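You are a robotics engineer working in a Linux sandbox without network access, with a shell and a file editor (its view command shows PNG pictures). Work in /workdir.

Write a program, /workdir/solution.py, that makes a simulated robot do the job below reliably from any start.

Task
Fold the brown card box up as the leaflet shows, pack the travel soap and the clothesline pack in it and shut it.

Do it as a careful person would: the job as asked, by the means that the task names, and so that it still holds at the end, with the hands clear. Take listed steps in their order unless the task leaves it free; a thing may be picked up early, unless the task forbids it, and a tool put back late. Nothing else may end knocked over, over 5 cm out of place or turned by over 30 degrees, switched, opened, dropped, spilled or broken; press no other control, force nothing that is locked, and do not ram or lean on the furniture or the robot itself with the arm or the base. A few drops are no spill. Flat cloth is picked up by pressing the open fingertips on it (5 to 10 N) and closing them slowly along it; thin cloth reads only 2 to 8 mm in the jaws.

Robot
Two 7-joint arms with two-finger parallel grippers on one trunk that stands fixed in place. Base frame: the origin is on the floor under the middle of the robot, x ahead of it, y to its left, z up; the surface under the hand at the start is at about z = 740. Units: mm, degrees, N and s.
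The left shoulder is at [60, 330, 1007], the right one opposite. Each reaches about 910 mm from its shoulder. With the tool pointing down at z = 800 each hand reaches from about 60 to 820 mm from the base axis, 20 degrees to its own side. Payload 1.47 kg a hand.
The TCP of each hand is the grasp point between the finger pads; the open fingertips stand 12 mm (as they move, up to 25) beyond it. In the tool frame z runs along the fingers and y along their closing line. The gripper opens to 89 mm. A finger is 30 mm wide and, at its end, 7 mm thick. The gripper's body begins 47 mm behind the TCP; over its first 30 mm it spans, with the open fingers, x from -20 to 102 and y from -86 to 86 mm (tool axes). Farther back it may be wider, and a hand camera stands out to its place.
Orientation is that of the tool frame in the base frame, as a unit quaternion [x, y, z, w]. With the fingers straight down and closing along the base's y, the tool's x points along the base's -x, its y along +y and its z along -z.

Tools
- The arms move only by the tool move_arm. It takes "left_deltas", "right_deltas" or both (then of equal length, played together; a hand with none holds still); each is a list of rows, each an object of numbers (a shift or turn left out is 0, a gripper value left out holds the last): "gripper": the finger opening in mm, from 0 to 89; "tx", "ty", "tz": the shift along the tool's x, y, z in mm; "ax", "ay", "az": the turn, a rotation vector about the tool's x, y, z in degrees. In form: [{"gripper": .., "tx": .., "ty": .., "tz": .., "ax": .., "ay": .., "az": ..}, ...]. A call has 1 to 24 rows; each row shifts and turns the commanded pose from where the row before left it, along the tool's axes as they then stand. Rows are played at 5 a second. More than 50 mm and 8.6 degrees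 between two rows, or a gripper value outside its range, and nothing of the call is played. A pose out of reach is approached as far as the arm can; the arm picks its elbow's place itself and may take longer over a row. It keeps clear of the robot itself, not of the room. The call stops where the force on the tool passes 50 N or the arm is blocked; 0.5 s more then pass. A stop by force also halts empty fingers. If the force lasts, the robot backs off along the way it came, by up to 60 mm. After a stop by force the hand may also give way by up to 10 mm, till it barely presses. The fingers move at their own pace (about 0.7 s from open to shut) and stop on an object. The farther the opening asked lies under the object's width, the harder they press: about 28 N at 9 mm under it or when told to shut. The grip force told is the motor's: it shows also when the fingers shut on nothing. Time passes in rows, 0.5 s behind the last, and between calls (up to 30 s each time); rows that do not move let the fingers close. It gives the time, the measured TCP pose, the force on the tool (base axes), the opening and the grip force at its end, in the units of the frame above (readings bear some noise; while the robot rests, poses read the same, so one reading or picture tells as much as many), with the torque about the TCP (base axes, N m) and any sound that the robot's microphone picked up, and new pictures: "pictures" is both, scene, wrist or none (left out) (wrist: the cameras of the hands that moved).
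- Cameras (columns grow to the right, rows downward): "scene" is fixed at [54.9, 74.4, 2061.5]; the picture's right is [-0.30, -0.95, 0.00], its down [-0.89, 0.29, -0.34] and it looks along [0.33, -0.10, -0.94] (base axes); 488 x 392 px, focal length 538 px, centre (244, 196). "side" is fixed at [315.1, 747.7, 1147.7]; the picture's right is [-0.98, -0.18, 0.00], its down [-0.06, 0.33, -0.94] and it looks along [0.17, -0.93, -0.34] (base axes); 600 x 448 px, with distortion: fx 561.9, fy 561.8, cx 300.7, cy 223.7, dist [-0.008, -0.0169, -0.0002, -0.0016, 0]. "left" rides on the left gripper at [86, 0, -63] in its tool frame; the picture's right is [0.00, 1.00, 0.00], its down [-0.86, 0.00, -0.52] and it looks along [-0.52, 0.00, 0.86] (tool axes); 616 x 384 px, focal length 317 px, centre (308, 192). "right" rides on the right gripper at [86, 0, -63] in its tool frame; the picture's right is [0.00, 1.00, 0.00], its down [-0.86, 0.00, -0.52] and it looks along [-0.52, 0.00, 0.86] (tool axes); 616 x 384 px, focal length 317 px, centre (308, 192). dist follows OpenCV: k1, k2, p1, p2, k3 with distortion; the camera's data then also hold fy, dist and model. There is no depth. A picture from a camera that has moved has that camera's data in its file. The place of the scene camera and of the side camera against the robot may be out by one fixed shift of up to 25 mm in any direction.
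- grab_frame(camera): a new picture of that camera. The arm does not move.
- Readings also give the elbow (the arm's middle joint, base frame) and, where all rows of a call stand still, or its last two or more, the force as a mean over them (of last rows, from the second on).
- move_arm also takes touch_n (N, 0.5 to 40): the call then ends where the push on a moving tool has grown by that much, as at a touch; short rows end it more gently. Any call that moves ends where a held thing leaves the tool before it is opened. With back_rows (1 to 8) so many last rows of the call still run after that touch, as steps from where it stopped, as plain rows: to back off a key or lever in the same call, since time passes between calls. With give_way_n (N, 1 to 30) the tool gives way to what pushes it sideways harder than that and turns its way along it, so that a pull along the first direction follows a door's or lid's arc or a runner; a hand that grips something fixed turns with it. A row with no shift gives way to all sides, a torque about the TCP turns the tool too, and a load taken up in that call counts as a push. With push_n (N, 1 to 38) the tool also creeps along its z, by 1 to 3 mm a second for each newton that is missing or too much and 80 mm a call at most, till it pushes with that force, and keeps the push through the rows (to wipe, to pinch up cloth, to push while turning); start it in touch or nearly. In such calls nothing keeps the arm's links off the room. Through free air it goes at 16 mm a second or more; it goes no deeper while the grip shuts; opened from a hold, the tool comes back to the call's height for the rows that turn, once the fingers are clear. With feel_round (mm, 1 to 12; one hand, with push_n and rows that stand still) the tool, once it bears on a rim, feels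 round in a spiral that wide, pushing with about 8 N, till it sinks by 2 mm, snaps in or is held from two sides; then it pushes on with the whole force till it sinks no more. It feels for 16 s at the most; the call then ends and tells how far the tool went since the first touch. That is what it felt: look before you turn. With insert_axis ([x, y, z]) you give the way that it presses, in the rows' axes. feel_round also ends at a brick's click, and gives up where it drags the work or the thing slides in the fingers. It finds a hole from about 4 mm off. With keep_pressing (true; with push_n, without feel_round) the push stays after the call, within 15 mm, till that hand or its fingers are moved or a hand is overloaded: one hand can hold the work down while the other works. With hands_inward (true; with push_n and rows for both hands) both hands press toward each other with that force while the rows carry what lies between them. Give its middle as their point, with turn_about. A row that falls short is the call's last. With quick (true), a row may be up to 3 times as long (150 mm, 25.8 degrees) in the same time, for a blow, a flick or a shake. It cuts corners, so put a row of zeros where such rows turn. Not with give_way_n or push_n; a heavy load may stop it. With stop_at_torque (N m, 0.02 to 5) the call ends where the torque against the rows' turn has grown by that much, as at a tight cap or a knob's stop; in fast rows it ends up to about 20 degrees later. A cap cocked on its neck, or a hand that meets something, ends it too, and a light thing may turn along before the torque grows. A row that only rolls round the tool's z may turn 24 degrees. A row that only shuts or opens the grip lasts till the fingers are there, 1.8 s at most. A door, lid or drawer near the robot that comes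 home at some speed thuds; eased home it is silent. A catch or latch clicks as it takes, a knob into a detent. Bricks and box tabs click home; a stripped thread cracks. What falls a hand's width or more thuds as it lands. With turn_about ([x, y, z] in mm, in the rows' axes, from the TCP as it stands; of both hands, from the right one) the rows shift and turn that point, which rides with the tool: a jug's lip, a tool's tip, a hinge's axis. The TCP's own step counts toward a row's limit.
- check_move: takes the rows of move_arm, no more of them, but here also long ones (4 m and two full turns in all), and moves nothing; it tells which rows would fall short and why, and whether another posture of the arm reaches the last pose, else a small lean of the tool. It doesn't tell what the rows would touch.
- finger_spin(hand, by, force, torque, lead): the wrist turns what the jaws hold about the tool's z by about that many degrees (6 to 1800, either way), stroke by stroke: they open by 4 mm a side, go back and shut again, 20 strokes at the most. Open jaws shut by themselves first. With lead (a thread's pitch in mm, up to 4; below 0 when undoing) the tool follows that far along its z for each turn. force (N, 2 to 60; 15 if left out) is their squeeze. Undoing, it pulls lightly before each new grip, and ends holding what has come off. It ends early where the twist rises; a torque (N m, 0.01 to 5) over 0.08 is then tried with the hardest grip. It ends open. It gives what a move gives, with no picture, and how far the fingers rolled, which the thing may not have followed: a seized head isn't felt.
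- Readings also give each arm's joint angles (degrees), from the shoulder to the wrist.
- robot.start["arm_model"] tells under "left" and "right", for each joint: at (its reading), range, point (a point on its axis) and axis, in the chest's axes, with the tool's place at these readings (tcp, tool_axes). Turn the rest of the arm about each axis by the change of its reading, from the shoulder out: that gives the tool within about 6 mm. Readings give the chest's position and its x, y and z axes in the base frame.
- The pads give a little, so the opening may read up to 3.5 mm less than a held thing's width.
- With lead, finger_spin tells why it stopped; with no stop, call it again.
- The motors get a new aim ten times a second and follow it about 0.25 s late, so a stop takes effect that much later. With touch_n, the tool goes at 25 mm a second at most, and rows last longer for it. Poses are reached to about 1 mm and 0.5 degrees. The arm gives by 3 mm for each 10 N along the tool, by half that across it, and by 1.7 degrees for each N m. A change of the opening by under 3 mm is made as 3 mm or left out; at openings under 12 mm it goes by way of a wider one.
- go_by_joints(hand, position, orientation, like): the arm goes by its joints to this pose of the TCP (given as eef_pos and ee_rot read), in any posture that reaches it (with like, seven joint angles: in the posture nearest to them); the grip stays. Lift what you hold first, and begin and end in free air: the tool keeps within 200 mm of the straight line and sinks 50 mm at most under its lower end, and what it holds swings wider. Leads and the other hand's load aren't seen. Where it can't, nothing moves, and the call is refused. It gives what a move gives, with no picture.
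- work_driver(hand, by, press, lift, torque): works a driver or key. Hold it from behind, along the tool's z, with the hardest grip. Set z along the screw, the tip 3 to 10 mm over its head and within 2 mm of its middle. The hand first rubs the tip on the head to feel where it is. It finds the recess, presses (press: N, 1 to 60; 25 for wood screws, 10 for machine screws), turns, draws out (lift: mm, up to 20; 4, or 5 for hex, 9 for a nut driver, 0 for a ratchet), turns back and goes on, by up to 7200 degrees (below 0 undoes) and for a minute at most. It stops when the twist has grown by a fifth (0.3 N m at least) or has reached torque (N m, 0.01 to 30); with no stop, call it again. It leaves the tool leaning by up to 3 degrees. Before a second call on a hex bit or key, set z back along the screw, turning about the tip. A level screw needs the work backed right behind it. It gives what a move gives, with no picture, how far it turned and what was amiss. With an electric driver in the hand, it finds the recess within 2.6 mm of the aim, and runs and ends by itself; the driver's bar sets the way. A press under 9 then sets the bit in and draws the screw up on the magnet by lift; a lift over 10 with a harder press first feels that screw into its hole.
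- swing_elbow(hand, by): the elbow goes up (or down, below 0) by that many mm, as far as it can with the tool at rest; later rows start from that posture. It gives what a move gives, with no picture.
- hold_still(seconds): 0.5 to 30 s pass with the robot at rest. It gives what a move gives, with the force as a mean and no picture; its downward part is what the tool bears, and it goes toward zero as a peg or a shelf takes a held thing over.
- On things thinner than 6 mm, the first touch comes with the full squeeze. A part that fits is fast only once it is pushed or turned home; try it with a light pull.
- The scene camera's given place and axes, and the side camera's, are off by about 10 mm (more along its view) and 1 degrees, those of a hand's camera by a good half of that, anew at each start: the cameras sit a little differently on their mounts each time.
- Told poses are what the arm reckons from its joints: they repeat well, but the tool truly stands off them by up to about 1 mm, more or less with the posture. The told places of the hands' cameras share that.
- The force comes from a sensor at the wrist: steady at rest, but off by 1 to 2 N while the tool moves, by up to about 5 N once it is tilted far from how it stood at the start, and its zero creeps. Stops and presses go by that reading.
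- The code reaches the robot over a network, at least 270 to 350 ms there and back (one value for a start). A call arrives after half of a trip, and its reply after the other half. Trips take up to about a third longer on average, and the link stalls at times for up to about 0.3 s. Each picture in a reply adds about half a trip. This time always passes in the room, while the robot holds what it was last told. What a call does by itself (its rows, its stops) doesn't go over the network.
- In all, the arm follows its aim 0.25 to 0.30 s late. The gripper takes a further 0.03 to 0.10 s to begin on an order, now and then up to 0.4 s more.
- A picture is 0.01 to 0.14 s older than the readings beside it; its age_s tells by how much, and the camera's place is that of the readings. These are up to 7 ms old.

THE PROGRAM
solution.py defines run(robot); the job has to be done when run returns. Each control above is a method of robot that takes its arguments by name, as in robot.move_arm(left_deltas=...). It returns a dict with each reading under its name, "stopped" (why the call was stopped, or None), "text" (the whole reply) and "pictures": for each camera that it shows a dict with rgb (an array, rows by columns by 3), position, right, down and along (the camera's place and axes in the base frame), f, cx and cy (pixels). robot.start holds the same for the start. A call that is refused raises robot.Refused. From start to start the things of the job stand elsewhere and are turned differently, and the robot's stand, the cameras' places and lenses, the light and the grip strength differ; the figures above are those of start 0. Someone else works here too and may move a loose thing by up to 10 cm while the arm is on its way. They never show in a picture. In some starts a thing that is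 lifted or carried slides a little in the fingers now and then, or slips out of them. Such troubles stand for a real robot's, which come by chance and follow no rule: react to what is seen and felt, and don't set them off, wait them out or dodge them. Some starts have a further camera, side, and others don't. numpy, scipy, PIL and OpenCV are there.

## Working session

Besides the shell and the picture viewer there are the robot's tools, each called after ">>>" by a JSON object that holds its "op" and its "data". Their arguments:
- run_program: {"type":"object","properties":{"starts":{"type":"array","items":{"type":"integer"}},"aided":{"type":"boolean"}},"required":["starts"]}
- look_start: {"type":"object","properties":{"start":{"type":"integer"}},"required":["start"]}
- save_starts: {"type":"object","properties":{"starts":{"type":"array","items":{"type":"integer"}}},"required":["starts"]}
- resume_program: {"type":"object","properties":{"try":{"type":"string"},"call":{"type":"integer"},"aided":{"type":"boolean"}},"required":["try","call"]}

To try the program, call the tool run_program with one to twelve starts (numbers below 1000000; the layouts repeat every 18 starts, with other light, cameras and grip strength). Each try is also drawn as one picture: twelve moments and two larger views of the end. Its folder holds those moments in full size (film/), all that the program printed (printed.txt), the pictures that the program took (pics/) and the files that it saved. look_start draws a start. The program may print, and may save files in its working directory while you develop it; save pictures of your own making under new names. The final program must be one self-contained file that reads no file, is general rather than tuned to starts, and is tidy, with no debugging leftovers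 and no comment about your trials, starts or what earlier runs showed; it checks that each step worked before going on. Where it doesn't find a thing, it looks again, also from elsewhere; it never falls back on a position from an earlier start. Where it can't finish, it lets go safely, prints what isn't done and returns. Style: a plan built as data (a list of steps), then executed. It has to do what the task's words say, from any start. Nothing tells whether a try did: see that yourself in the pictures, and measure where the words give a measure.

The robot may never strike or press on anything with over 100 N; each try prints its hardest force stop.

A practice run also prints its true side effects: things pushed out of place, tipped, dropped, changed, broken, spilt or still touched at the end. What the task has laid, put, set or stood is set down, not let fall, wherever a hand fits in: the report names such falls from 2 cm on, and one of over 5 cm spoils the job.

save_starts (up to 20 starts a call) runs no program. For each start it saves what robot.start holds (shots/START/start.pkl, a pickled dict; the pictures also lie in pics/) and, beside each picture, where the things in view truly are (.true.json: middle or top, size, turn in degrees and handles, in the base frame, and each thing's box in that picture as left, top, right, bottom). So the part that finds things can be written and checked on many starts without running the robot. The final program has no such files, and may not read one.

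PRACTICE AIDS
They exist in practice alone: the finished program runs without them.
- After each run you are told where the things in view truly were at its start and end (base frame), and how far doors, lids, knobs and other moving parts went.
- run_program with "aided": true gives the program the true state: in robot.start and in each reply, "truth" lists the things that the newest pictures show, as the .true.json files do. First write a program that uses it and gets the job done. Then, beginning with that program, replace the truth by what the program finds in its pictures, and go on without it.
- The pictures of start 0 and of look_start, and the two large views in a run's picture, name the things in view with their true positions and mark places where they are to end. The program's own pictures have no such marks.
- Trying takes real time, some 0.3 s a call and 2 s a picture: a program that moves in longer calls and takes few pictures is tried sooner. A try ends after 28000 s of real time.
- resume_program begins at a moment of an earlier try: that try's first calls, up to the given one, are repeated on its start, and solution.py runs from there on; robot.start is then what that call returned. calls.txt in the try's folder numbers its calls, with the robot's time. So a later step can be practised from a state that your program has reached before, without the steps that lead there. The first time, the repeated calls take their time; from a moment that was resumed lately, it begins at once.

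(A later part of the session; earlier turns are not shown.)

>>> {"op": "run_program", "data": {"starts": [10], "aided": true}}

```text
start 10: the program ran to its end; ended at 19 s after 14 calls; force stops 0; side effects: none; picture: runs/003_start10/film.png
truly, at the start (base frame, mm): brown card box middle [384.0, -176.0, 741.0], turned 159.0 degrees; travel soap middle [365.0, 140.0, 753.0], turned -90.0 degrees; brown card box inside top [384.0, -178.0, 743.0], turned 159.0 degrees; clothesline pack middle [455.0, 140.0, 753.0], turned -90.0 degrees; blue goods tray middle [410.0, 140.0, 746.0], turned -90.0 degrees; box leaflet middle [723.0, -192.0, 873.0], turned -97.0 degrees; brown card box left back ear middle [447.0, -321.0, 741.0], turned to 0.0 degrees (shut 90.0, open 0.0); brown card box left side middle [488.0, -216.0, 741.0], turned to -0.0 degrees (shut 90.0, open 0.0); brown card box inner wall middle [449.0, -8.0, 741.0], turned to -0.0 degrees (shut 90.0, open 0.0); brown card box left lid wing middle [395.0, -427.0, 741.0], turned to 0.0 degrees (shut 90.0, open 0.0); brown card box wall top middle [438.0, -38.0, 741.0], turned to -0.0 degrees (shut 90.0, open 0.0); brown card box back wall middle [343.0, -284.0, 741.0], turned to -0.0 degrees (shut 90.0, open 0.0); brown card box right front ear middle [322.0, -31.0, 741.0], turned to -0.0 degrees (shut 90.0, open 0.0); brown card box left front ear middle [528.0, -111.0, 741.0], turned to -0.0 degrees (shut 90.0, open 0.0); brown card box front wall middle [426.0, -68.0, 741.0], turned to -0.0 degrees (shut 90.0, open 0.0); brown card box lid middle [303.0, -387.0, 741.0], turned to 0.0 degrees (shut 90.0, open 0.0)
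truly, at the end (base frame, mm): brown card box middle [384.0, -176.0, 741.0], turned 159.0 degrees; travel soap middle [365.0, 140.0, 753.0], turned -90.0 degrees; brown card box inside top [384.0, -178.0, 743.0], turned 159.0 degrees; clothesline pack middle [455.0, 140.0, 753.0], turned -90.0 degrees; box leaflet middle [723.0, -192.0, 873.0], turned -97.0 degrees; brown card box left front ear middle [528.0, -111.0, 741.0], turned to -0.0 degrees (shut 90.0, open 0.0); brown card box left side middle [488.0, -216.0, 741.0], turned to -0.0 degrees (shut 90.0, open 0.0); brown card box inner wall middle [449.0, -8.0, 741.0], turned to -0.0 degrees (shut 90.0, open 0.0); brown card box wall top middle [438.0, -38.0, 741.0], turned to -0.0 degrees (shut 90.0, open 0.0); brown card box front wall middle [426.0, -68.0, 741.0], turned to -0.0 degrees (shut 90.0, open 0.0); blue goods tray middle [410.0, 140.0, 746.0], turned -90.0 degrees; brown card box left back ear middle [447.0, -321.0, 741.0], turned to 0.0 degrees (shut 90.0, open 0.0); brown card box right front ear middle [322.0, -31.0, 741.0], turned to -0.0 degrees (shut 90.0, open 0.0); brown card box back wall middle [343.0, -284.0, 741.0], turned to -0.0 degrees (shut 90.0, open 0.0); brown card box right side middle [281.0, -137.0, 741.0], turned to -0.0 degrees (shut 90.0, open 0.0); brown card box left lid wing middle [395.0, -427.0, 741.0], turned to 0.0 degrees (shut 90.0, open 0.0)
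truly, parts that move: brown card box left back ear turns from 90 (shut) to 0 (open) degrees: 0 at the start, 0 to 0 on the way, 0 at the end; brown card box left side turns from 90 (shut) to 0 (open) degrees: -0 at the start, -0 to -0 on the way, -0 at the end; brown card box inner wall turns from 90 (shut) to 0 (open) degrees: -0 at the start, -0 to -0 on the way, -0 at the end; brown card box left lid wing turns from 90 (shut) to 0 (open) degrees: 0 at the start, 0 to 0 on the way, 0 at the end; brown card box wall top turns from 90 (shut) to 0 (open) degrees: -0 at the start, -0 to -0 on the way, -0 at the end; brown card box back wall turns from 90 (shut) to 0 (open) degrees: -0 at the start, -0 to -0 on the way, -0 at the end; brown card box right front ear turns from 90 (shut) to 0 (open) degrees: -0 at the start, -0 to -0 on the way, -0 at the end; brown card box left front ear turns from 90 (shut) to 0 (open) degrees: -0 at the start, -0 to -0 on the way, -0 at the end
1, 1.0, 0.0], [0.0, 0.0, 1.0]]
[686.09939025 -86.71819229 927.03682423] time_s: 13.0
left_eef_pos: [436.9, 153.1, 1044.4]
left_ee_rot: [0.0, 1.0, 0.0, 0.0]
left_wrist_force: [-0.2, 0.0, -0.2]
left_wrist_torque: [0.02, -0.03, -0.01]
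left_width: 88.8
left_grasp_force: 0.1
left_joint angles: [48.0, -13.1, -20.5, 117.0, -4.7, 75.3, -150.7]
left_elbow: [61.2, 355.9, 1304.1]
right_eef_pos: [686.3, -87.2, 927.3]
right_ee_rot: [0.059, 0.977, -0.014, 0.205]
right_wrist_force: [-0.1, 1.2, -0.1]
right_wrist_torque: [-0.15, -0.02, -0.07]
right_width: 88.8
right_grasp_force: 0.1
right_joint angles: [157.9, -47.8, -113.8, 89.3, -67.8, 62.0, -113.4]
right_elbow: [291.9, -372.1, 1188.0]
right joints allow a turn about the tool's z of: [290.0, -60.0]
chest position: [0.1, 0.2, 1007.0]
chest axes: [[1.0, 0.0002, 0.0], [-0.0002, 1.0, -0.0001], [0.0, 0.0001, 1.0]]
[ 616.1814348  -279.63531192  861.50466069] time_s: 15.3
left_eef_pos: [436.9, 153.0, 1044.4]
left_ee_rot: [0.0, 1.0, 0.0, 0.0]
left_wrist_force: [-0.2, 0.2, -0.1]
left_wrist_torque: [-0.02, -0.03, -0.01]
left_width: 88.8
left_grasp_force: 0.1
left_joint angles: [48.0, -13.0, -20.5, 117.0, -4.7, 75.3, -150.7]
left_elbow: [61.2, 355.9, 1304.1]
right_eef_pos: [615.4, -278.6, 861.6]
right_ee_rot: [0.057, 0.977, -0.01, 0.207]
right_wrist_force: [-0.3, 1.1, -0.4]
right_wrist_torque: [-0.17, -0.06, -0.07]
right_width: 88.8
right_grasp_force: 0.1
right_joint angles: [118.6, -38.0, -107.9, 122.4, -72.1, 39.6, -117.7]
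right_elbow: [196.2, -476.1, 1228.1]
right joints allow a turn about the tool's z of: [320.0, -60.0]
chest position: [0.1, 0.2, 1007.0]
chest axes: [[1.0, -0.0001, 0.0], [0.0001, 1.0, -0.0001], [0.0, 0.0001, 1.0]]
[640.55530348 -81.12608159 861.50466069] time_s: 18.5
left_eef_pos: [436.9, 152.8, 1044.4]
left_ee_rot: [0.0, 1.0, 0.0, 0.0]
left_wrist_force: [0.0, 0.2, -0.3]
left_wrist_torque: [-0.02, -0.01, -0.01]
left_width: 88.8
left_grasp_force: 0.0
left_joint angles: [48.0, -13.1, -20.4, 117.0, -4.7, 75.3, -150.7]
left_elbow: [61.2, 355.9, 1304.1]
right_eef_pos: [642.6, -83.2, 861.3]
right_ee_rot: [0.065, 0.976, -0.015, 0.207]
right_wrist_force: [-0.1, 0.9, 0.0]
right_wrist_torque: [-0.13, -0.02, -0.06]
right_width: 88.8
right_grasp_force: 0.0
right_joint angles: [155.6, -46.8, -116.4, 101.9, -73.7, 54.8, -102.3]
right_elbow: [288.0, -381.9, 1191.0]
right joints allow a turn about the tool's z of: [280.0, -70.0]
chest position: [0.1, 0.1, 1007.0]
chest axes: [[1.0, 0.0, 0.0], [0.0, 1.0, 0.0], [0.0, 0.0, 1.0]]
```

```bash
cd /workdir; ls -R runs/003_start10; cat runs/003_start10/calls.txt; python3 -c "
import cv2,glob,numpy as np
fs=sorted(glob.glob('runs/003_start10/pics/*right.png'))
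print(fs)
ims=[cv2.imread(f) for f in fs[-7:]]
ims=[cv2.resize(i[::-1,::-1],None,fx=1.4,fy=1.4,interpolation=cv2.INTER_CUBIC) for i in ims]
cv2.imwrite('view/a.png',np.vstack([np.hstack([ims[2+2*k],ims[1+2*k]]) for k in range(3)]))
cv2.imwrite('view/b.png',ims[0])
"
```

```text
runs/003_start10:
calls.txt
film
film.png
pics
printed.txt
solution.py

runs/003_start10/film:
00_0s.png
01_0s.png
02_5s.png
03_5s.png
04_5s.png
05_11s.png
06_11s.png
07_16s.png
08_16s.png
09_16s.png
10_19s.png
11_19s.png

runs/003_start10/pics:
000_left.json
000_left.png
000_right.json
000_right.png
000_scene.json
000_scene.png
000_side.json
000_side.png
002_right.json
002_right.png
004_right.json
004_right.png
007_right.json
007_right.png
010_right.json
010_right.png
012_right.json
012_right.png
014_right.json
014_right.png
017_right.json
017_right.png
1 1.6 s move_arm
2 1.9 s grab_frame
3 4.7 s move_arm
4 5.0 s grab_frame
5 7.8 s move_arm
6 8.2 s grab_frame
7 10.5 s move_arm
8 10.8 s grab_frame
9 13.0 s move_arm
10 13.3 s grab_frame
11 15.3 s move_arm
12 15.7 s grab_frame
13 18.5 s move_arm
14 18.8 s grab_frame
['runs/003_start10/pics/000_right.png', 'runs/003_start10/pics/002_right.png', 'runs/003_start10/pics/004_right.png', 'runs/003_start10/pics/007_right.png', 'runs/003_start10/pics/010_right.png', 'runs/003_start10/pics/012_right.png', 'runs/003_start10/pics/014_right.png', 'runs/003_start10/pics/017_right.png']
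```

View /workdir/view/a.png

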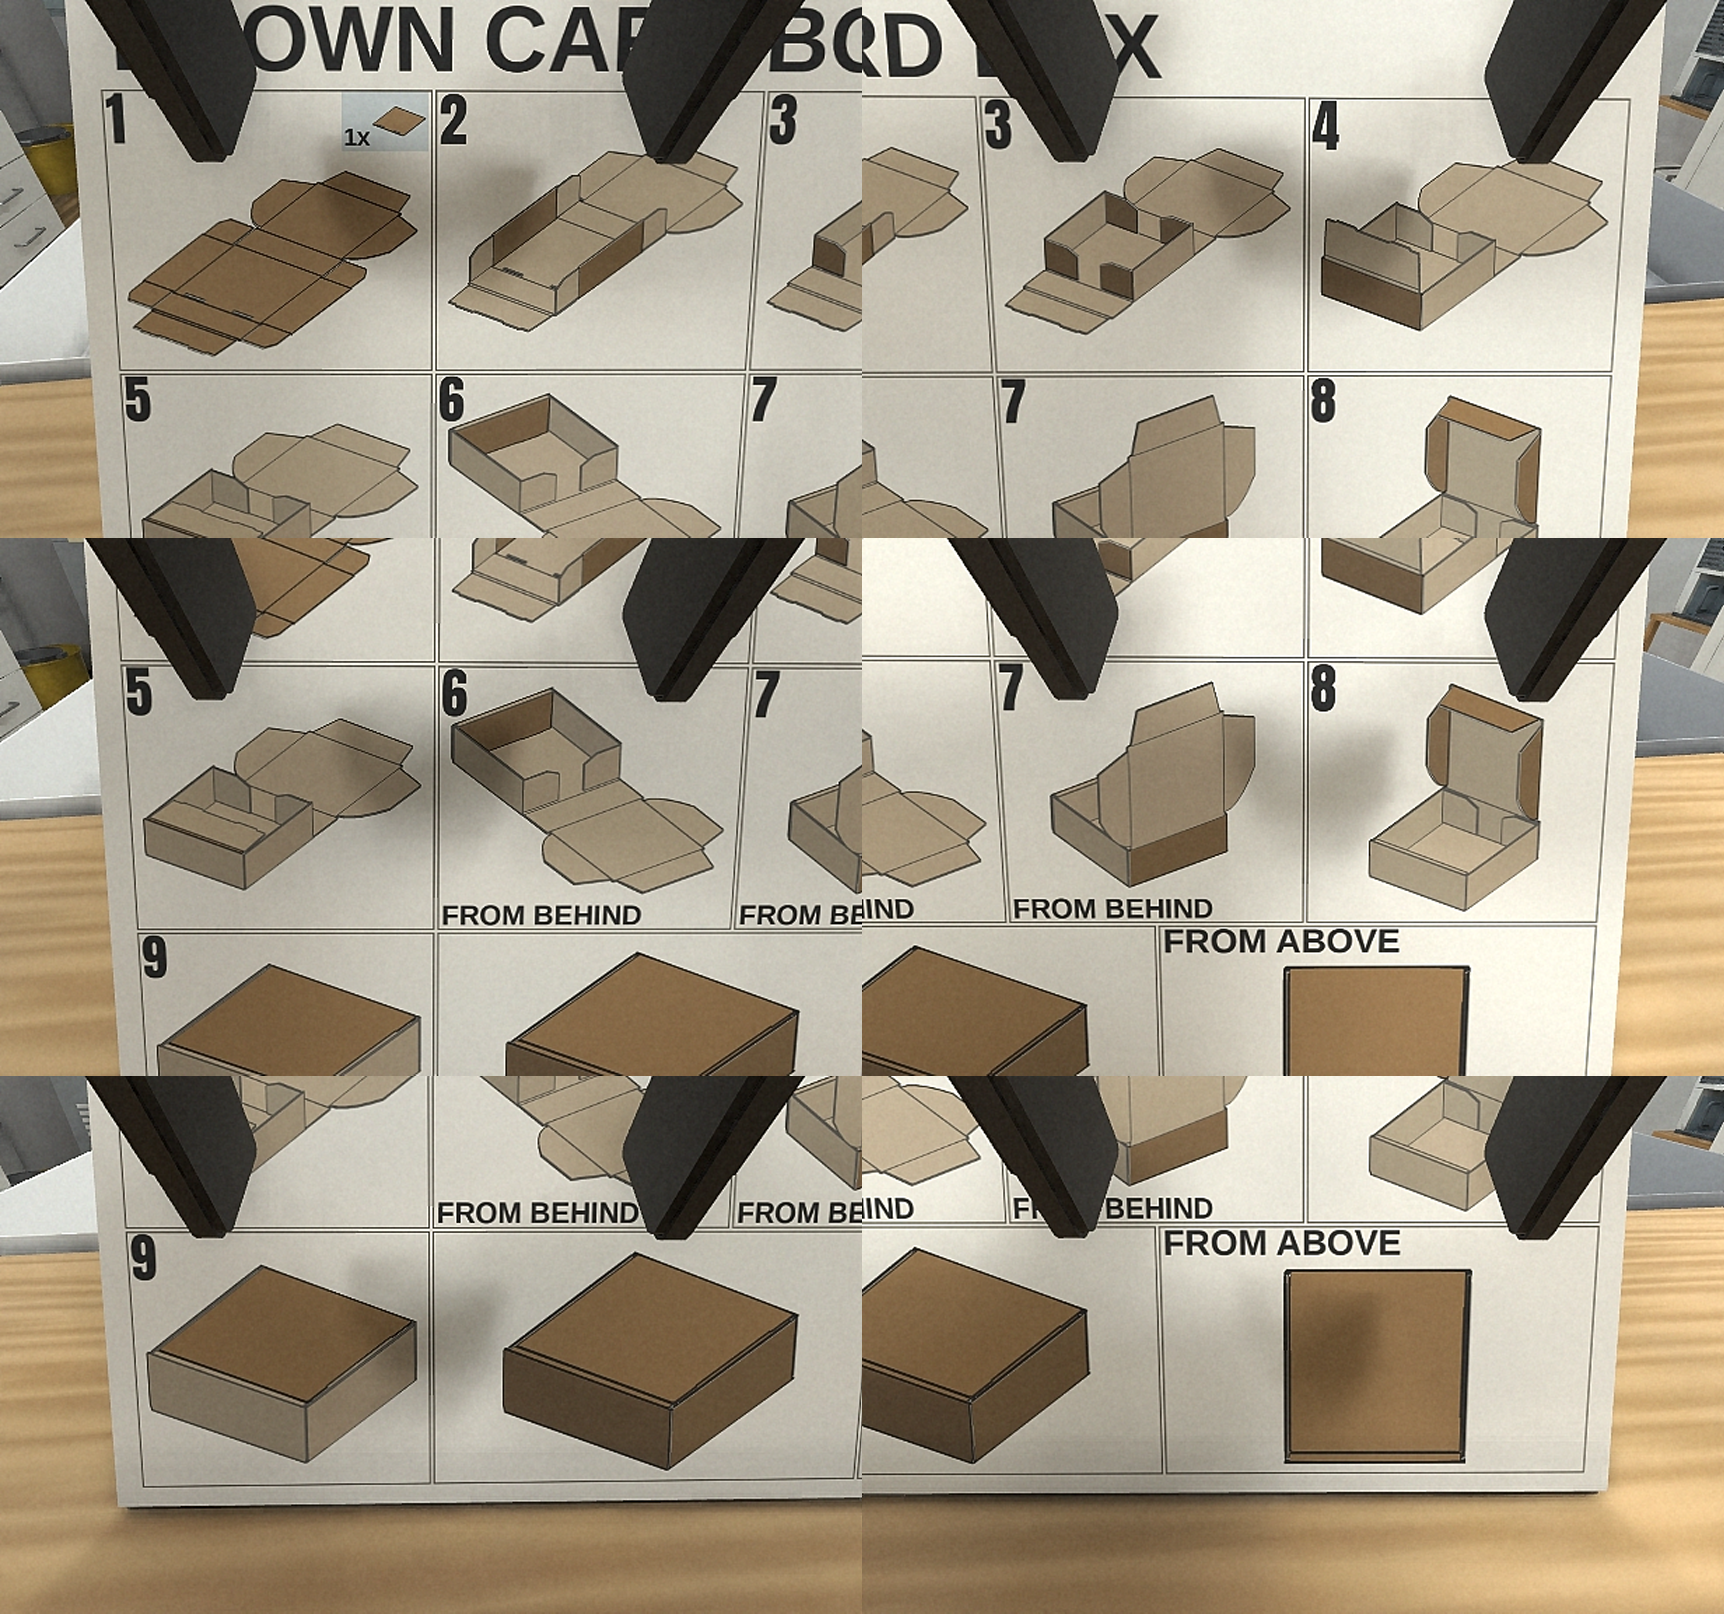

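```bash
cd /workdir; mkdir -p dev; cat > dev/lib0.py <<'EOF'
import numpy as np, cv2, pickle
from scipy.spatial.transform import Rotation as Rot
np.set_printoptions(precision=1, suppress=True, linewidth=200)
def V(*a): return np.array(a, float)
def Rx(a): return Rot.from_euler('x', a, degrees=True).as_matrix()
def Ry(a): return Rot.from_euler('y', a, degrees=True).as_matrix()
def Rz(a): return Rot.from_euler('z', a, degrees=True).as_matrix()
DOWN = np.diag([-1., 1., -1.])
CAM = V(86., 0, -63)
def pose(r, h):
    return np.array(r[h+'_eef_pos']), Rot.from_quat(r[h+'_ee_rot']).as_matrix()
def look(at, pitch, dist, yaw):
    R = Rz(yaw) @ Ry(-(58.8-pitch)) @ DOWN
    a = R @ np.array([-.518, 0, .855])
    return at - a*dist - R @ CAM, R
class Bot:
    def __init__(s, robot):
        s.robot = robot; s.r = robot.start; s.truth = {}
        s.note(s.r)
        s.cmd = {h: pose(s.r, h) for h in ('left', 'right')}
    def note(s, r):
        if 'left_eef_pos' in r: s.r = r
        t = r.get('truth')
        if t:
            if isinstance(t, dict): t = t.get('things', t)
            for x in t: s.truth[x['name'].replace('brown card box ', '')] = x
        return r
    def rows(s, h, way, step=45, turn=8):
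        p0, R0 = s.cmd[h]; out = []
        for w in way:
            p1, R1 = w[0], (R0 if w[1] is None else w[1])
            rv = Rot.from_matrix(R0.T @ R1).as_rotvec(degrees=True)
            n = max(1, int(np.ceil(max(np.linalg.norm(p1-p0)/step, np.linalg.norm(rv)/turn))))
            R = R0
            for i in range(n):
                t = R.T @ (p1-p0)/n
                o = dict(tx=t[0], ty=t[1], tz=t[2], ax=rv[0]/n, ay=rv[1]/n, az=rv[2]/n)
                if len(w) > 2 and w[2] is not None: o['gripper'] = w[2]
                out.append({k: float(v) for k, v in o.items()})
                R = R @ Rot.from_rotvec(rv/n, degrees=True).as_matrix()
            p0, R0 = p1, R1
        s.cmd[h] = (p0, R0)
        return out
    def go(s, h, p, R=None, g=None, step=45, **kw):
        return s.path(h, [(np.array(p, float), R, g)], step=step, **kw)
    def path(s, h, way, step=45, turn=8, pictures=None, **kw):
        rows = s.rows(h, way, step, turn)
        while rows:
            k = dict(kw)
            if len(rows) <= 24 and pictures: k['pictures'] = pictures
            r = s.note(s.robot.move_arm(**{h+'_deltas': rows[:24]}, **k)); rows = rows[24:]
            if r['stopped']:
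                print('STOP', h, r['stopped']); s.cmd[h] = pose(r, h); break
        return r
    def show(s, h, tag=''):
        print(tag, h, 'cmd', s.cmd[h][0], 'at', pose(s.r, h)[0], 'F', s.r[h+'_wrist_force'], 'T', s.r[h+'_wrist_torque'], 'w', s.r[h+'_width'])
    def grab(s, cam):
        r = s.robot.grab_frame(camera=cam); s.note(r); return r
EOF
cat > dev/e1.py <<'EOF'
def run(robot):
    b = Bot(robot)
    box = b.truth['brown card box']; c = V(*box['centre']); B = Rz(box['yaw'])
    print(box)
    yaw = box['yaw']-180
    out = []
    b.go('left', V(350, 330, 1050))
    for y in (-130, 0, 130, 270):
        for x in (60, -60):
            b.go('right', *look(c+B@V(x, y, 0), 80, 190, yaw))
            b.show('right')
            r = b.grab('right')
            out.append(r['pictures']['right'])
    print(r['text']); print(r.keys())
    pickle.dump(out, open('views.pkl', 'wb'))
    # look at the left gripper with the right camera
    b.go('left', V(450, 80, 950), DOWN)
    b.go('right', V(450, -250, 950), DOWN)
    out = []
    for g in (89, 40, 0):
        b.go('left', V(450, 80, 950), DOWN, g); b.go('left', V(450, 80, 950))
        b.go('right', *look(V(440, 80, 990), 10, 260, 90)); b.show('right')
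        r = b.grab('right'); out.append((r['pictures']['right'], pose(b.r, 'left'), b.r['left_width']))
    for g in (0, 40, 89):
        b.go('left', V(450, 80, 950), Rz(-90)@DOWN, g); b.go('left', V(450, 80, 950))
        r = b.grab('right'); out.append((r['pictures']['right'], pose(b.r, 'left'), b.r['left_width']))
    pickle.dump(out, open('grip.pkl', 'wb'))
EOF
cat dev/lib0.py dev/e1.py > solution.py
```

```text
(no output)
```

>>> {"op": "run_program", "data": {"starts": [1], "aided": true}}

```text
start 1: the program ran to its end; ended at 58 s after 40 calls; force stops 0; side effects: none; picture: runs/004_start1/film.png
truly, at the start (base frame, mm): brown card box middle [469.0, -163.0, 741.0], turned 172.0 degrees; travel soap middle [415.0, 140.0, 753.0], turned -90.0 degrees; brown card box inside top [468.0, -165.0, 743.0], turned 172.0 degrees; clothesline pack middle [505.0, 140.0, 753.0], turned -90.0 degrees; brown card box right side middle [359.0, -148.0, 741.0], turned to -0.0 degrees (shut 90.0, open 0.0); brown card box back wall middle [453.0, -278.0, 741.0], turned to -0.0 degrees (shut 90.0, open 0.0); blue goods tray middle [460.0, 140.0, 746.0], turned -90.0 degrees; brown card box right back ear middle [344.0, -260.0, 741.0], turned to 0.0 degrees (shut 90.0, open 0.0); brown card box inner wall middle [493.0, 15.0, 741.0], turned to -0.0 degrees (shut 90.0, open 0.0); brown card box front wall middle [484.0, -48.0, 741.0], turned to -0.0 degrees (shut 90.0, open 0.0); brown card box left side middle [578.0, -178.0, 741.0], turned to -0.0 degrees (shut 90.0, open 0.0); brown card box right front ear middle [375.0, -36.0, 741.0], turned to -0.0 degrees (shut 90.0, open 0.0); brown card box wall top middle [489.0, -16.0, 741.0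], turned to -0.0 degrees (shut 90.0, open 0.0); brown card box left back ear middle [563.0, -290.0, 741.0], turned to 0.0 degrees (shut 90.0, open 0.0); brown card box lid middle [438.0, -387.0, 741.0], turned to 0.0 degrees (shut 90.0, open 0.0); brown card box left front ear middle [594.0, -67.0, 741.0], turned to -0.0 degrees (shut 90.0, open 0.0)
truly, at the end (base frame, mm): brown card box middle [469.0, -163.0, 741.0], turned 172.0 degrees; travel soap middle [415.0, 140.0, 753.0], turned -90.0 degrees; brown card box inside top [468.0, -165.0, 743.0], turned 172.0 degrees; clothesline pack middle [505.0, 140.0, 753.0], turned -90.0 degrees; blue goods tray middle [460.0, 140.0, 746.0], turned -90.0 degrees; brown card box inner wall middle [493.0, 15.0, 741.0], turned to -0.0 degrees (shut 90.0, open 0.0); brown card box wall top middle [489.0, -16.0, 741.0], turned to -0.0 degrees (shut 90.0, open 0.0); brown card box front wall middle [484.0, -48.0, 741.0], turned to -0.0 degrees (shut 90.0, open 0.0); brown card box right front ear middle [375.0, -36.0, 741.0], turned to -0.0 degrees (shut 90.0, open 0.0); brown card box left front ear middle [594.0, -67.0, 741.0], turned to -0.0 degrees (shut 90.0, open 0.0); brown card box right side middle [359.0, -148.0, 741.0], turned to -0.0 degrees (shut 90.0, open 0.0); brown card box left side middle [578.0, -178.0, 741.0], turned to -0.0 degrees (shut 90.0, open 0.0); brown card box back wall middle [453.0, -278.0, 741.0], turned to -0.0 degrees (shut 90.0, open 0.0); brown card box right back ear middle [344.0, -260.0, 741.0], turned to 0.0 degrees (shut 90.0, open 0.0); brown card box left back ear middle [563.0, -290.0, 741.0], turned to 0.0 degrees (shut 90.0, open 0.0); box leaflet middle [777.0, -202.0, 873.0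], turned -91.0 degrees
truly, parts that move: brown card box right side turns from 90 (shut) to 0 (open) degrees: -0 at the start, -0 to -0 on the way, -0 at the end; brown card box back wall turns from 90 (shut) to 0 (open) degrees: -0 at the start, -0 to -0 on the way, -0 at the end; brown card box right back ear turns from 90 (shut) to 0 (open) degrees: 0 at the start, 0 to 0 on the way, 0 at the end; brown card box inner wall turns from 90 (shut) to 0 (open) degrees: -0 at the start, -0 to -0 on the way, -0 at the end; brown card box front wall turns from 90 (shut) to 0 (open) degrees: -0 at the start, -0 to -0 on the way, -0 at the end; brown card box left side turns from 90 (shut) to 0 (open) degrees: -0 at the start, -0 to -0 on the way, -0 at the end; brown card box right front ear turns from 90 (shut) to 0 (open) degrees: -0 at the start, -0 to -0 on the way, -0 at the end; brown card box wall top turns from 90 (shut) to 0 (open) degrees: -0 at the start, -0 to -0 on the way, -0 at the end
{'name': 'brown card box', 'centre': [469.0, -163.0, 741.0], 'size': [163.0, 173.0, 3.0], 'yaw': 172.0, 'tilt': 0, 'foot_top_z': [740.0, 743.0]}
 right cmd [451.8 -29.3 838.2] at [452.5 -29.9 838.4] F [0.3, 0.8, 1.1] T [-0.11, -0.03, 0.04] w 88.8
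 right cmd [570.7 -46.  838.2] at [570.6 -44.5 839.6] F [-0.1, 0.7, 0.1] T [-0.1, -0.02, 0.04] w 88.8
 right cmd [ 433.7 -158.   838.2] at [ 434.4 -157.2  838.9] F [-0.1, 0.7, 0.3] T [-0.1, -0.02, 0.04] w 88.8
 right cmd [ 552.6 -174.7  838.2] at [ 553.4 -174.   838.7] F [-0.1, 0.7, 0.0] T [-0.11, -0.01, 0.04] w 88.8
 right cmd [ 415.6 -286.8  838.2] at [ 414.9 -286.   838.3] F [-0.2, 0.9, 0.0] T [-0.13, -0.03, 0.05] w 88.8
 right cmd [ 534.5 -303.5  838.2] at [ 534.8 -302.8  839.4] F [0.0, 0.9, -0.1] T [-0.13, 0.0, 0.05] w 88.8
 right cmd [ 396.2 -425.4  838.2] at [ 397.  -425.2  839.3] F [0.1, 0.8, 0.1] T [-0.12, 0.01, 0.05] w 88.8
 right cmd [ 515.  -442.1  838.2] at [ 516.2 -441.5  839.9] F [-0.1, 0.6, 0.2] T [-0.08, -0.03, 0.03] w 88.8
taken
dict_keys(['stopped', 'text', 'taken', 'truth', 'pictures'])
 right cmd [ 440.   -71.9 1058.3] at [ 441.1 -100.6 1041.4] F [0.4, -2.2, 1.8] T [0.07, 0.08, 0.06] w 88.8
 right cmd [ 440.   -71.9 1058.3] at [ 441.  -100.5 1042.3] F [0.1, -2.4, 1.5] T [0.12, 0.04, 0.06] w 88.8
 right cmd [ 440.   -71.9 1058.3] at [ 441.  -100.5 1042.3] F [0.1, -2.5, 1.5] T [0.13, 0.03, 0.06] w 88.8
```

```bash
cd /workdir; ls runs/004_start1; cat > dev/rect.py <<'EOF'
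import numpy as np, cv2, pickle, sys
sys.path.insert(0,'dev')
from lib0 import *
def project(p, X):
    d = X - p['position']
    z = d@p['along']
    return np.stack([p['cx']+p['f']*(d@p['right'])/z, p['cy']+p['f']*(d@p['down'])/z], -1)
def rectify(p, c, B, xr, yr, s, z=743):
    xs = np.arange(xr[0], xr[1], 1/s); ys = np.arange(yr[0], yr[1], 1/s)
    X, Y = np.meshgrid(xs, ys, indexing='ij')
    P = V(c[0], c[1], z) + X[..., None]*B[:, 0] + Y[..., None]*B[:, 1]
    uv = project(p, P).astype(np.float32)-0.5
    return cv2.remap(p['rgb'][:, :, ::-1].copy(), uv[..., 0], uv[..., 1], cv2.INTER_CUBIC), uv
EOF
python3 -c "
import sys; sys.path.insert(0,'dev')
from rect import *
vs=pickle.load(open('runs/004_start1/views.pkl','rb'))
c=V(469,-163,741);B=Rz(172)
best=None
for p in vs:
    im,uv=rectify(p,c,B,(-160,160),(-230,380),3)
    sc=np.maximum(np.abs(uv[...,0]-308)/308,np.abs(uv[...,1]-130)/135)
    if best is None: best=sc; out=im
    else:
        m=sc<best; out[m]=im[m]; best=np.minimum(best,sc)
for y in range(-200,380,50): cv2.putText(out,str(y),(int((y+230)*3),15),0,.5,(0,0,255),1); cv2.line(out,(int((y+230)*3),0),(int((y+230)*3),25),(0,0,255))
for x in range(-150,160,50): cv2.putText(out,str(x),(0,int((x+160)*3)),0,.5,(0,0,255),1); cv2.line(out,(0,int((x+160)*3)),(25,int((x+160)*3)),(0,0,255))
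cv2.imwrite('view/a.png',out)
g=pickle.load(open('runs/004_start1/grip.pkl','rb'))
ims=[x[0]['rgb'][::-1,::-1,::-1] for x in g]
cv2.imwrite('view/b.png',np.vstack([np.hstack(ims[:3]),np.hstack(ims[3:])]))
"
```

```text
calls.txt
film
film.png
grip.pkl
pics
printed.txt
solution.py
views.pkl
```

View /workdir/view/a.png

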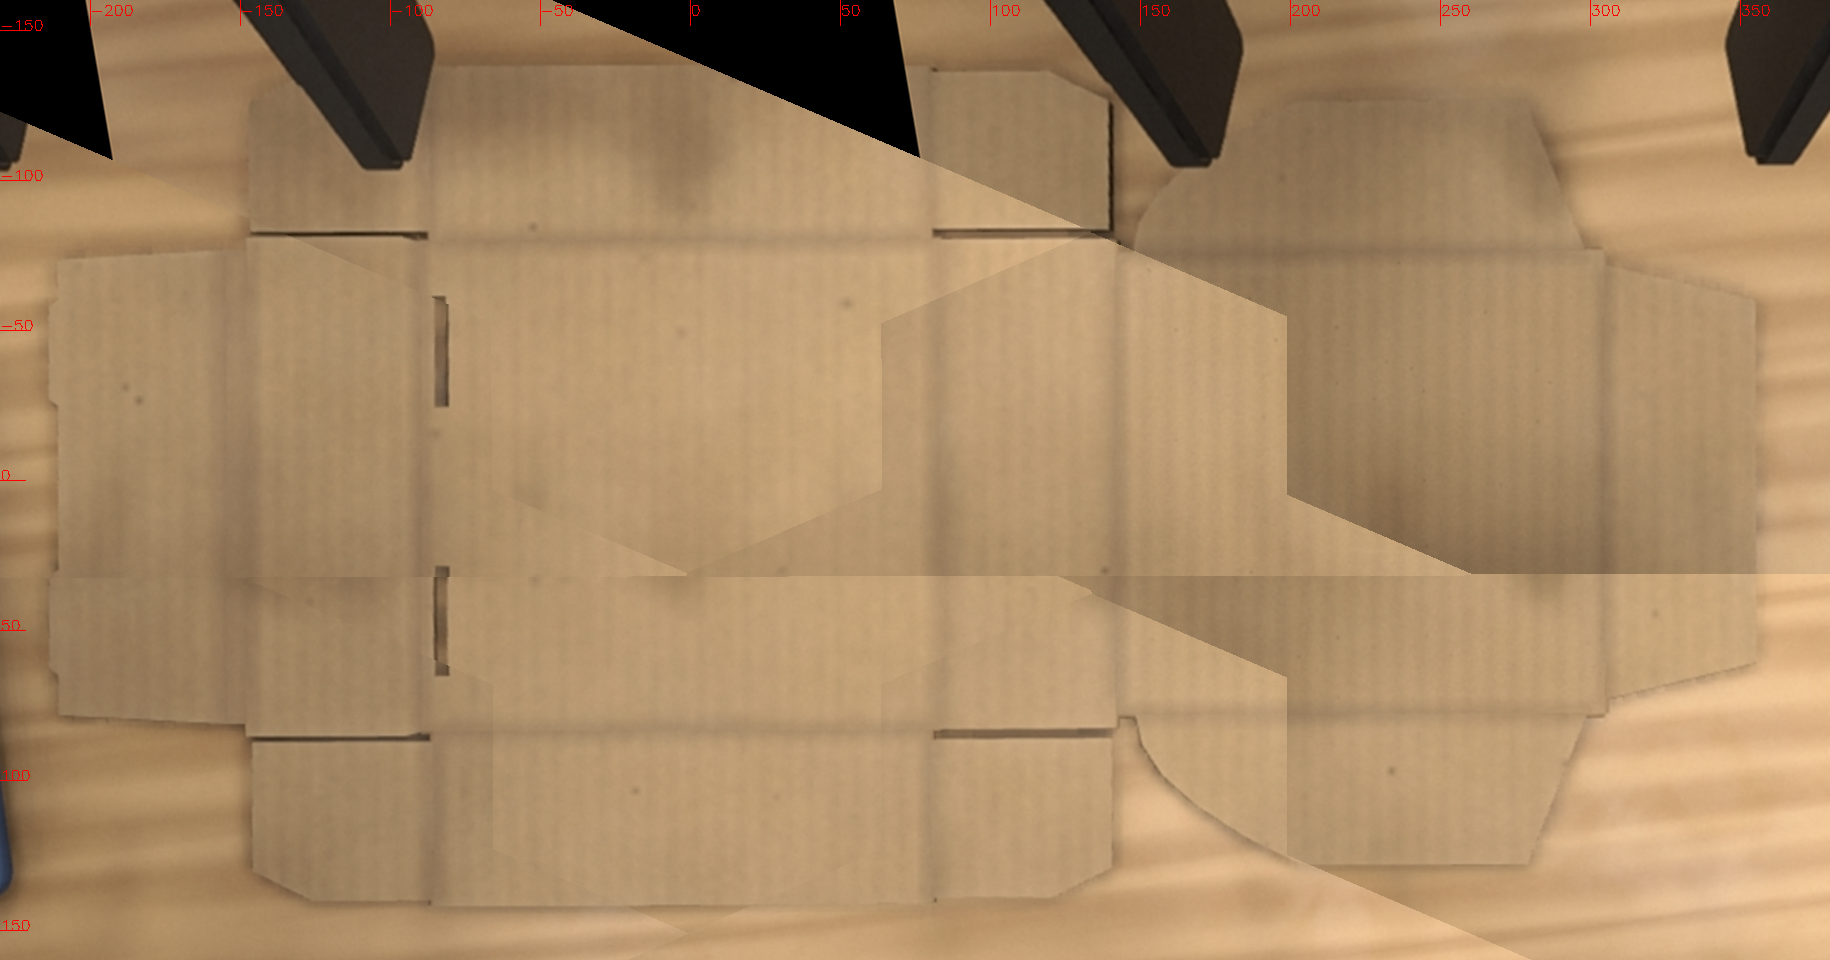

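View /workdir/view/b.png

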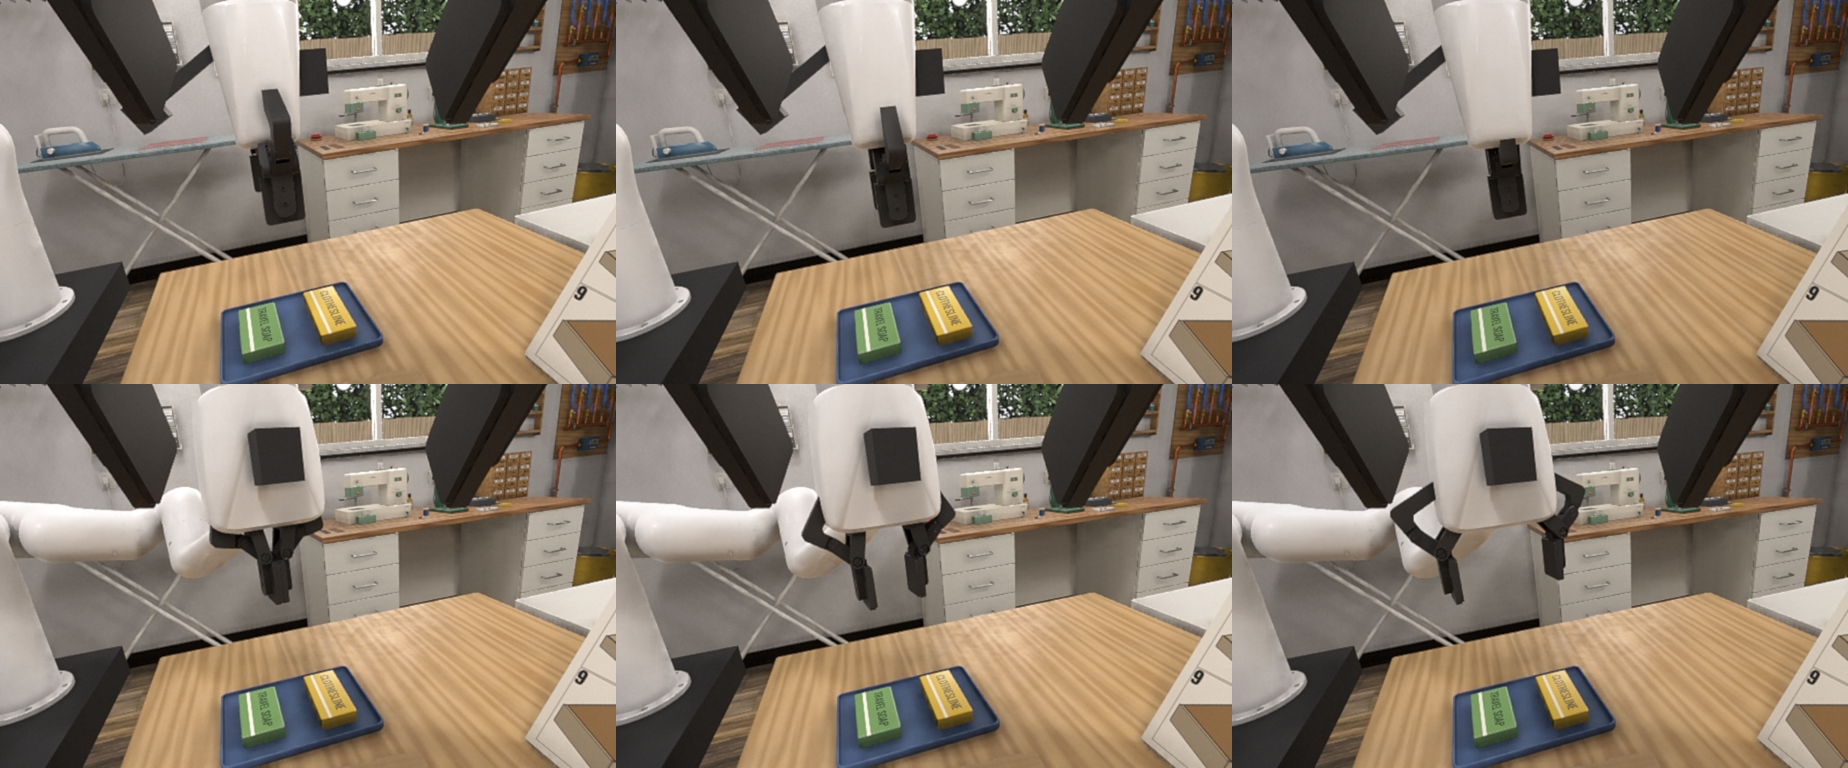

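```bash
cd /workdir; cat >> dev/lib0.py <<'EOF'
def tipz(w): return np.sqrt(55**2-(w/2-9)**2)-29.9
def ang(b, *names):
    return {n: b.truth[n]['now'] for n in names if n in b.truth}
def boxframe(b):
    box = b.truth['brown card box']; c = V(*box['centre']); c[2] = 740
    return c, Rz(box['yaw'])
EOF
cat > dev/e2.py <<'EOF'
def run(robot):
    b = Bot(robot)
    c, B = boxframe(b)
    W = lambda x, y, z: c + B@V(x, y, z)
    # left holds: closing line along box x, camera toward box -y, leaning toward -y
    RL = B @ Rx(25) @ np.column_stack([V(0,-1,0), V(-1,0,0), V(0,0,-1)])
    print(np.linalg.det(RL))
    tip = V(0, 15, 0)*0 + V(0, 0, tipz(50))
    b.go('right', W(150, 120, 200))
    b.go('left', W(0, -60, 120)-RL@tip, RL, 50)
    b.go('left', W(0, -60, 20)-RL@tip); b.show('left')
    r = b.go('left', W(0, -60, 0)-RL@tip, touch_n=3); b.show('left'); print(r['text'][:200])
    r = b.note(robot.move_arm(left_deltas=[{}]*6, push_n=15, keep_pressing=True)); b.show('left'); print(r['text'][:200])
    RR = B @ np.column_stack([V(0,1,0), V(1,0,0), V(0,0,-1)])
    tip = V(0, -7, tipz(0))
    T = lambda x, y, z: W(x, y, z) - RR@tip
    y0 = 40
    b.go('right', T(147, y0, 100), RR, 0)
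    b.go('right', T(147, y0, 10)); b.show('right')
    r = b.go('right', T(147, y0, -5), touch_n=2, step=2); b.show('right'); print(r['text'][:200])
    print('tip at', B.T@(pose(b.r, 'right')[0]+RR@tip-c))
    b.go('right', T(147, y0, 1)); b.show('right')
    print('tip at', B.T@(pose(b.r, 'right')[0]+RR@tip-c))
    r = b.go('right', T(130, y0, 1), touch_n=3, step=1); b.show('right')
    q = B.T@(pose(b.r, 'right')[0]+RR@tip-c); print('tip at', q)
    for th in (3, 6, 10, 15, 20, 30):
        t = np.radians(th); L = q[0]-81.5
        r = b.go('right', T(81.5+L*np.cos(t), y0, 1+L*np.sin(t)), step=2); b.show('right')
        if th in (10, 30): b.grab('right')
        print(th, ang(b, 'right side', 'right back ear'), b.truth['brown card box'])
    b.grab('side'); b.grab('scene')
EOF
cat dev/lib0.py dev/e2.py > solution.py
```

```text
(no output)
```

>>> {"op": "run_program", "data": {"starts": [1], "aided": true}}

```text
start 1: the program ran to its end; ended at 34 s after 20 calls; force stops 0; side effects: none; picture: runs/005_start1/film.png
truly, at the start (base frame, mm): brown card box middle [469.0, -163.0, 741.0], turned 172.0 degrees; travel soap middle [415.0, 140.0, 753.0], turned -90.0 degrees; brown card box inside top [468.0, -165.0, 743.0], turned 172.0 degrees; clothesline pack middle [505.0, 140.0, 753.0], turned -90.0 degrees; brown card box right side middle [359.0, -148.0, 741.0], turned to -0.0 degrees (shut 90.0, open 0.0); brown card box back wall middle [453.0, -278.0, 741.0], turned to -0.0 degrees (shut 90.0, open 0.0); blue goods tray middle [460.0, 140.0, 746.0], turned -90.0 degrees; brown card box right back ear middle [344.0, -260.0, 741.0], turned to 0.0 degrees (shut 90.0, open 0.0); brown card box inner wall middle [493.0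, 15.0, 741.0], turned to -0.0 degrees (shut 90.0, open 0.0); brown card box front wall middle [484.0, -48.0, 741.0], turned to -0.0 degrees (shut 90.0, open 0.0); brown card box left side middle [578.0, -178.0, 741.0], turned to -0.0 degrees (shut 90.0, open 0.0); brown card box right front ear middle [375.0, -36.0, 741.0], turned to -0.0 degrees (shut 90.0, open 0.0); brown card box wall top middle [489.0, -16.0, 741.0], turned to -0.0 degrees (shut 90.0, open 0.0); brown card box left back ear middle [563.0, -290.0, 741.0], turned to 0.0 degrees (shut 90.0, open 0.0); brown card box lid middle [438.0, -387.0, 741.0], turned to 0.0 degrees (shut 90.0, open 0.0); brown card box left front ear middle [594.0, -67.0, 741.0], turned to -0.0 degrees (shut 90.0, open 0.0)
truly, at the end (base frame, mm): brown card box middle [472.0, -164.0, 742.0], turned 172.0 degrees; travel soap middle [415.0, 140.0, 753.0], turned -90.0 degrees; brown card box inside top [472.0, -166.0, 743.0], turned 172.0 degrees; clothesline pack middle [505.0, 140.0, 753.0], turned -90.0 degrees; brown card box front wall middle [489.0, -50.0, 742.0], turned to 0.0 degrees (shut 90.0, open 0.0); brown card box right side middle [363.0, -149.0, 742.0], turned to -0.0 degrees (shut 90.0, open 0.0); brown card box wall top middle [493.0, -18.0, 742.0], turned to -0.0 degrees (shut 90.0, open 0.0); brown card box right back ear middle [347.0, -260.0, 742.0], turned to 0.0 degrees (shut 90.0, open 0.0); brown card box inner wall middle [498.0, 14.0, 742.0], turned to -0.0 degrees (shut 90.0, open 0.0); brown card box right front ear middle [379.0, -37.0, 742.0], turned to 0.0 degrees (shut 90.0, open 0.0); brown card box left front ear middle [598.0, -68.0, 742.0], turned to 0.0 degrees (shut 90.0, open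 0.0); brown card box back wall middle [456.0, -279.0, 742.0], turned to -0.0 degrees (shut 90.0, open 0.0); brown card box left side middle [582.0, -180.0, 742.0], turned to 0.0 degrees (shut 90.0, open 0.0); brown card box right lid wing middle [341.0, -378.0, 742.0], turned to -0.0 degrees (shut 90.0, open 0.0); blue goods tray middle [460.0, 140.0, 746.0], turned -90.0 degrees; brown card box lid middle [441.0, -388.0, 742.0], turned to 0.0 degrees (shut 90.0, open 0.0)
truly, parts that move: brown card box right side turns from 90 (shut) to 0 (open) degrees: -0 at the start, -0 to -0 on the way, -0 at the end; brown card box back wall turns from 90 (shut) to 0 (open) degrees: -0 at the start, -0 to -0 on the way, -0 at the end; brown card box right back ear turns from 90 (shut) to 0 (open) degrees: 0 at the start, 0 to 0 on the way, 0 at the end; brown card box inner wall turns from 90 (shut) to 0 (open) degrees: -0 at the start, -0 to -0 on the way, -0 at the end; brown card box front wall turns from 90 (shut) to 0 (open) degrees: -0 at the start, -0 to -0 on the way, 0 at the end; brown card box left side turns from 90 (shut) to 0 (open) degrees: -0 at the start, -0 to -0 on the way, 0 at the end; brown card box right front ear turns from 90 (shut) to 0 (open) degrees: -0 at the start, -0 to -0 on the way, 0 at the end; brown card box wall top turns from 90 (shut) to 0 (open) degrees: -0 at the start, -0 to -0 on the way, -0 at the end
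 [-0.1, 0.3, 0.5] T [-0.02, 0.0, 0.01] w 0.0
time_s: 19.0
left_eef_pos: [470.1, -67.5, 797.8]
left_ee_rot: [0.619, 0.763, -0.139, 0.12]
left_wrist_force: [0.7, 0.3, -0.6]
left_still pressing with: 15
left_wrist_torque: [-0.08, 0.08, -0.04]
left_
tip at [144.   40.    0.1]
 right cmd [ 310.9 -181.2  765.4] at [ 311.3 -181.7  765.5] F [-0.1, -0.5, -0.1] T [0.08, -0.01, 0.0] w 0.0
tip at [146.6  40.5   1.1]
STOP right stopped in row 11 (right hand): the force on the tool changed by as much as was asked; the commanded pose now lies on the row's line, as far along as the tool got
 right cmd [ 320.9 -182.8  765.2] at [ 320.9 -182.8  765.2] F [0.2, -0.3, -0.2] T [0.05, 0.03, 0.0] w 0.0
tip at [136.9  40.2   0.8]
 right cmd [ 321.  -182.6  768.3] at [ 320.6 -182.2  767.8] F [0.1, -0.3, -0.1] T [0.05, 0.02, 0.0] w 0.0
3 {'right side': -0.0, 'right back ear': 0.0} {'name': 'brown card box', 'centre': [472.0, -164.0, 742.0], 'size': [163.0, 173.0, 3.0], 'yaw': 172.0, 'tilt': 0, 'foot_top_z': [740.0, 743.0]}
 right cmd [ 321.2 -182.6  771.1] at [ 320.5 -182.2  771.7] F [0.0, 0.0, 0.1] T [0.01, 0.0, 0.0] w 0.0
6 {'right side': -0.0, 'right back ear': 0.0} {'name': 'brown card box', 'centre': [472.0, -164.0, 742.0], 'size': [163.0, 173.0, 3.0], 'yaw': 172.0, 'tilt': 0, 'foot_top_z': [740.0, 743.0]}
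 right cmd [ 321.8 -182.7  775. ] at [ 322.  -182.4  775. ] F [-0.1, -0.1, -0.1] T [0.02, -0.01, -0.01] w 0.0
10 {'right side': -0.0, 'right back ear': 0.0} {'name': 'brown card box', 'centre': [472.0, -164.0, 742.0], 'size': [163.0, 173.0, 3.0], 'yaw': 172.0, 'tilt': 0, 'foot_top_z': [740.0, 743.0]}
 right cmd [ 322.8 -182.8  779.7] at [ 321.7 -182.6  779.9] F [0.1, -0.2, -0.1] T [0.04, 0.02, 0.0] w 0.0
15 {'right side': -0.0, 'right back ear': 0.0} {'name': 'brown card box', 'centre': [472.0, -164.0, 742.0], 'size': [163.0, 173.0, 3.0], 'yaw': 172.0, 'tilt': 0, 'foot_top_z': [740.0, 743.0]}
 right cmd [ 324.2 -183.   784.3] at [ 324.  -182.9  784.1] F [0.1, -0.4, 0.4] T [0.06, 0.03, 0.0] w 0.0
20 {'right side': -0.0, 'right back ear': 0.0} {'name': 'brown card box', 'centre': [472.0, -164.0, 742.0], 'size': [163.0, 173.0, 3.0], 'yaw': 172.0, 'tilt': 0, 'foot_top_z': [740.0, 743.0]}
 right cmd [ 328.3 -183.6  793.1] at [ 327.6 -183.5  793.4] F [0.1, -0.3, 0.0] T [0.05, 0.01, 0.0] w 0.0
30 {'right side': -0.0, 'right back ear': 0.0} {'name': 'brown card box', 'centre': [472.0, -164.0, 742.0], 'size': [163.0, 173.0, 3.0], 'yaw': 172.0, 'tilt': 0, 'foot_top_z': [740.0, 743.0]}
```

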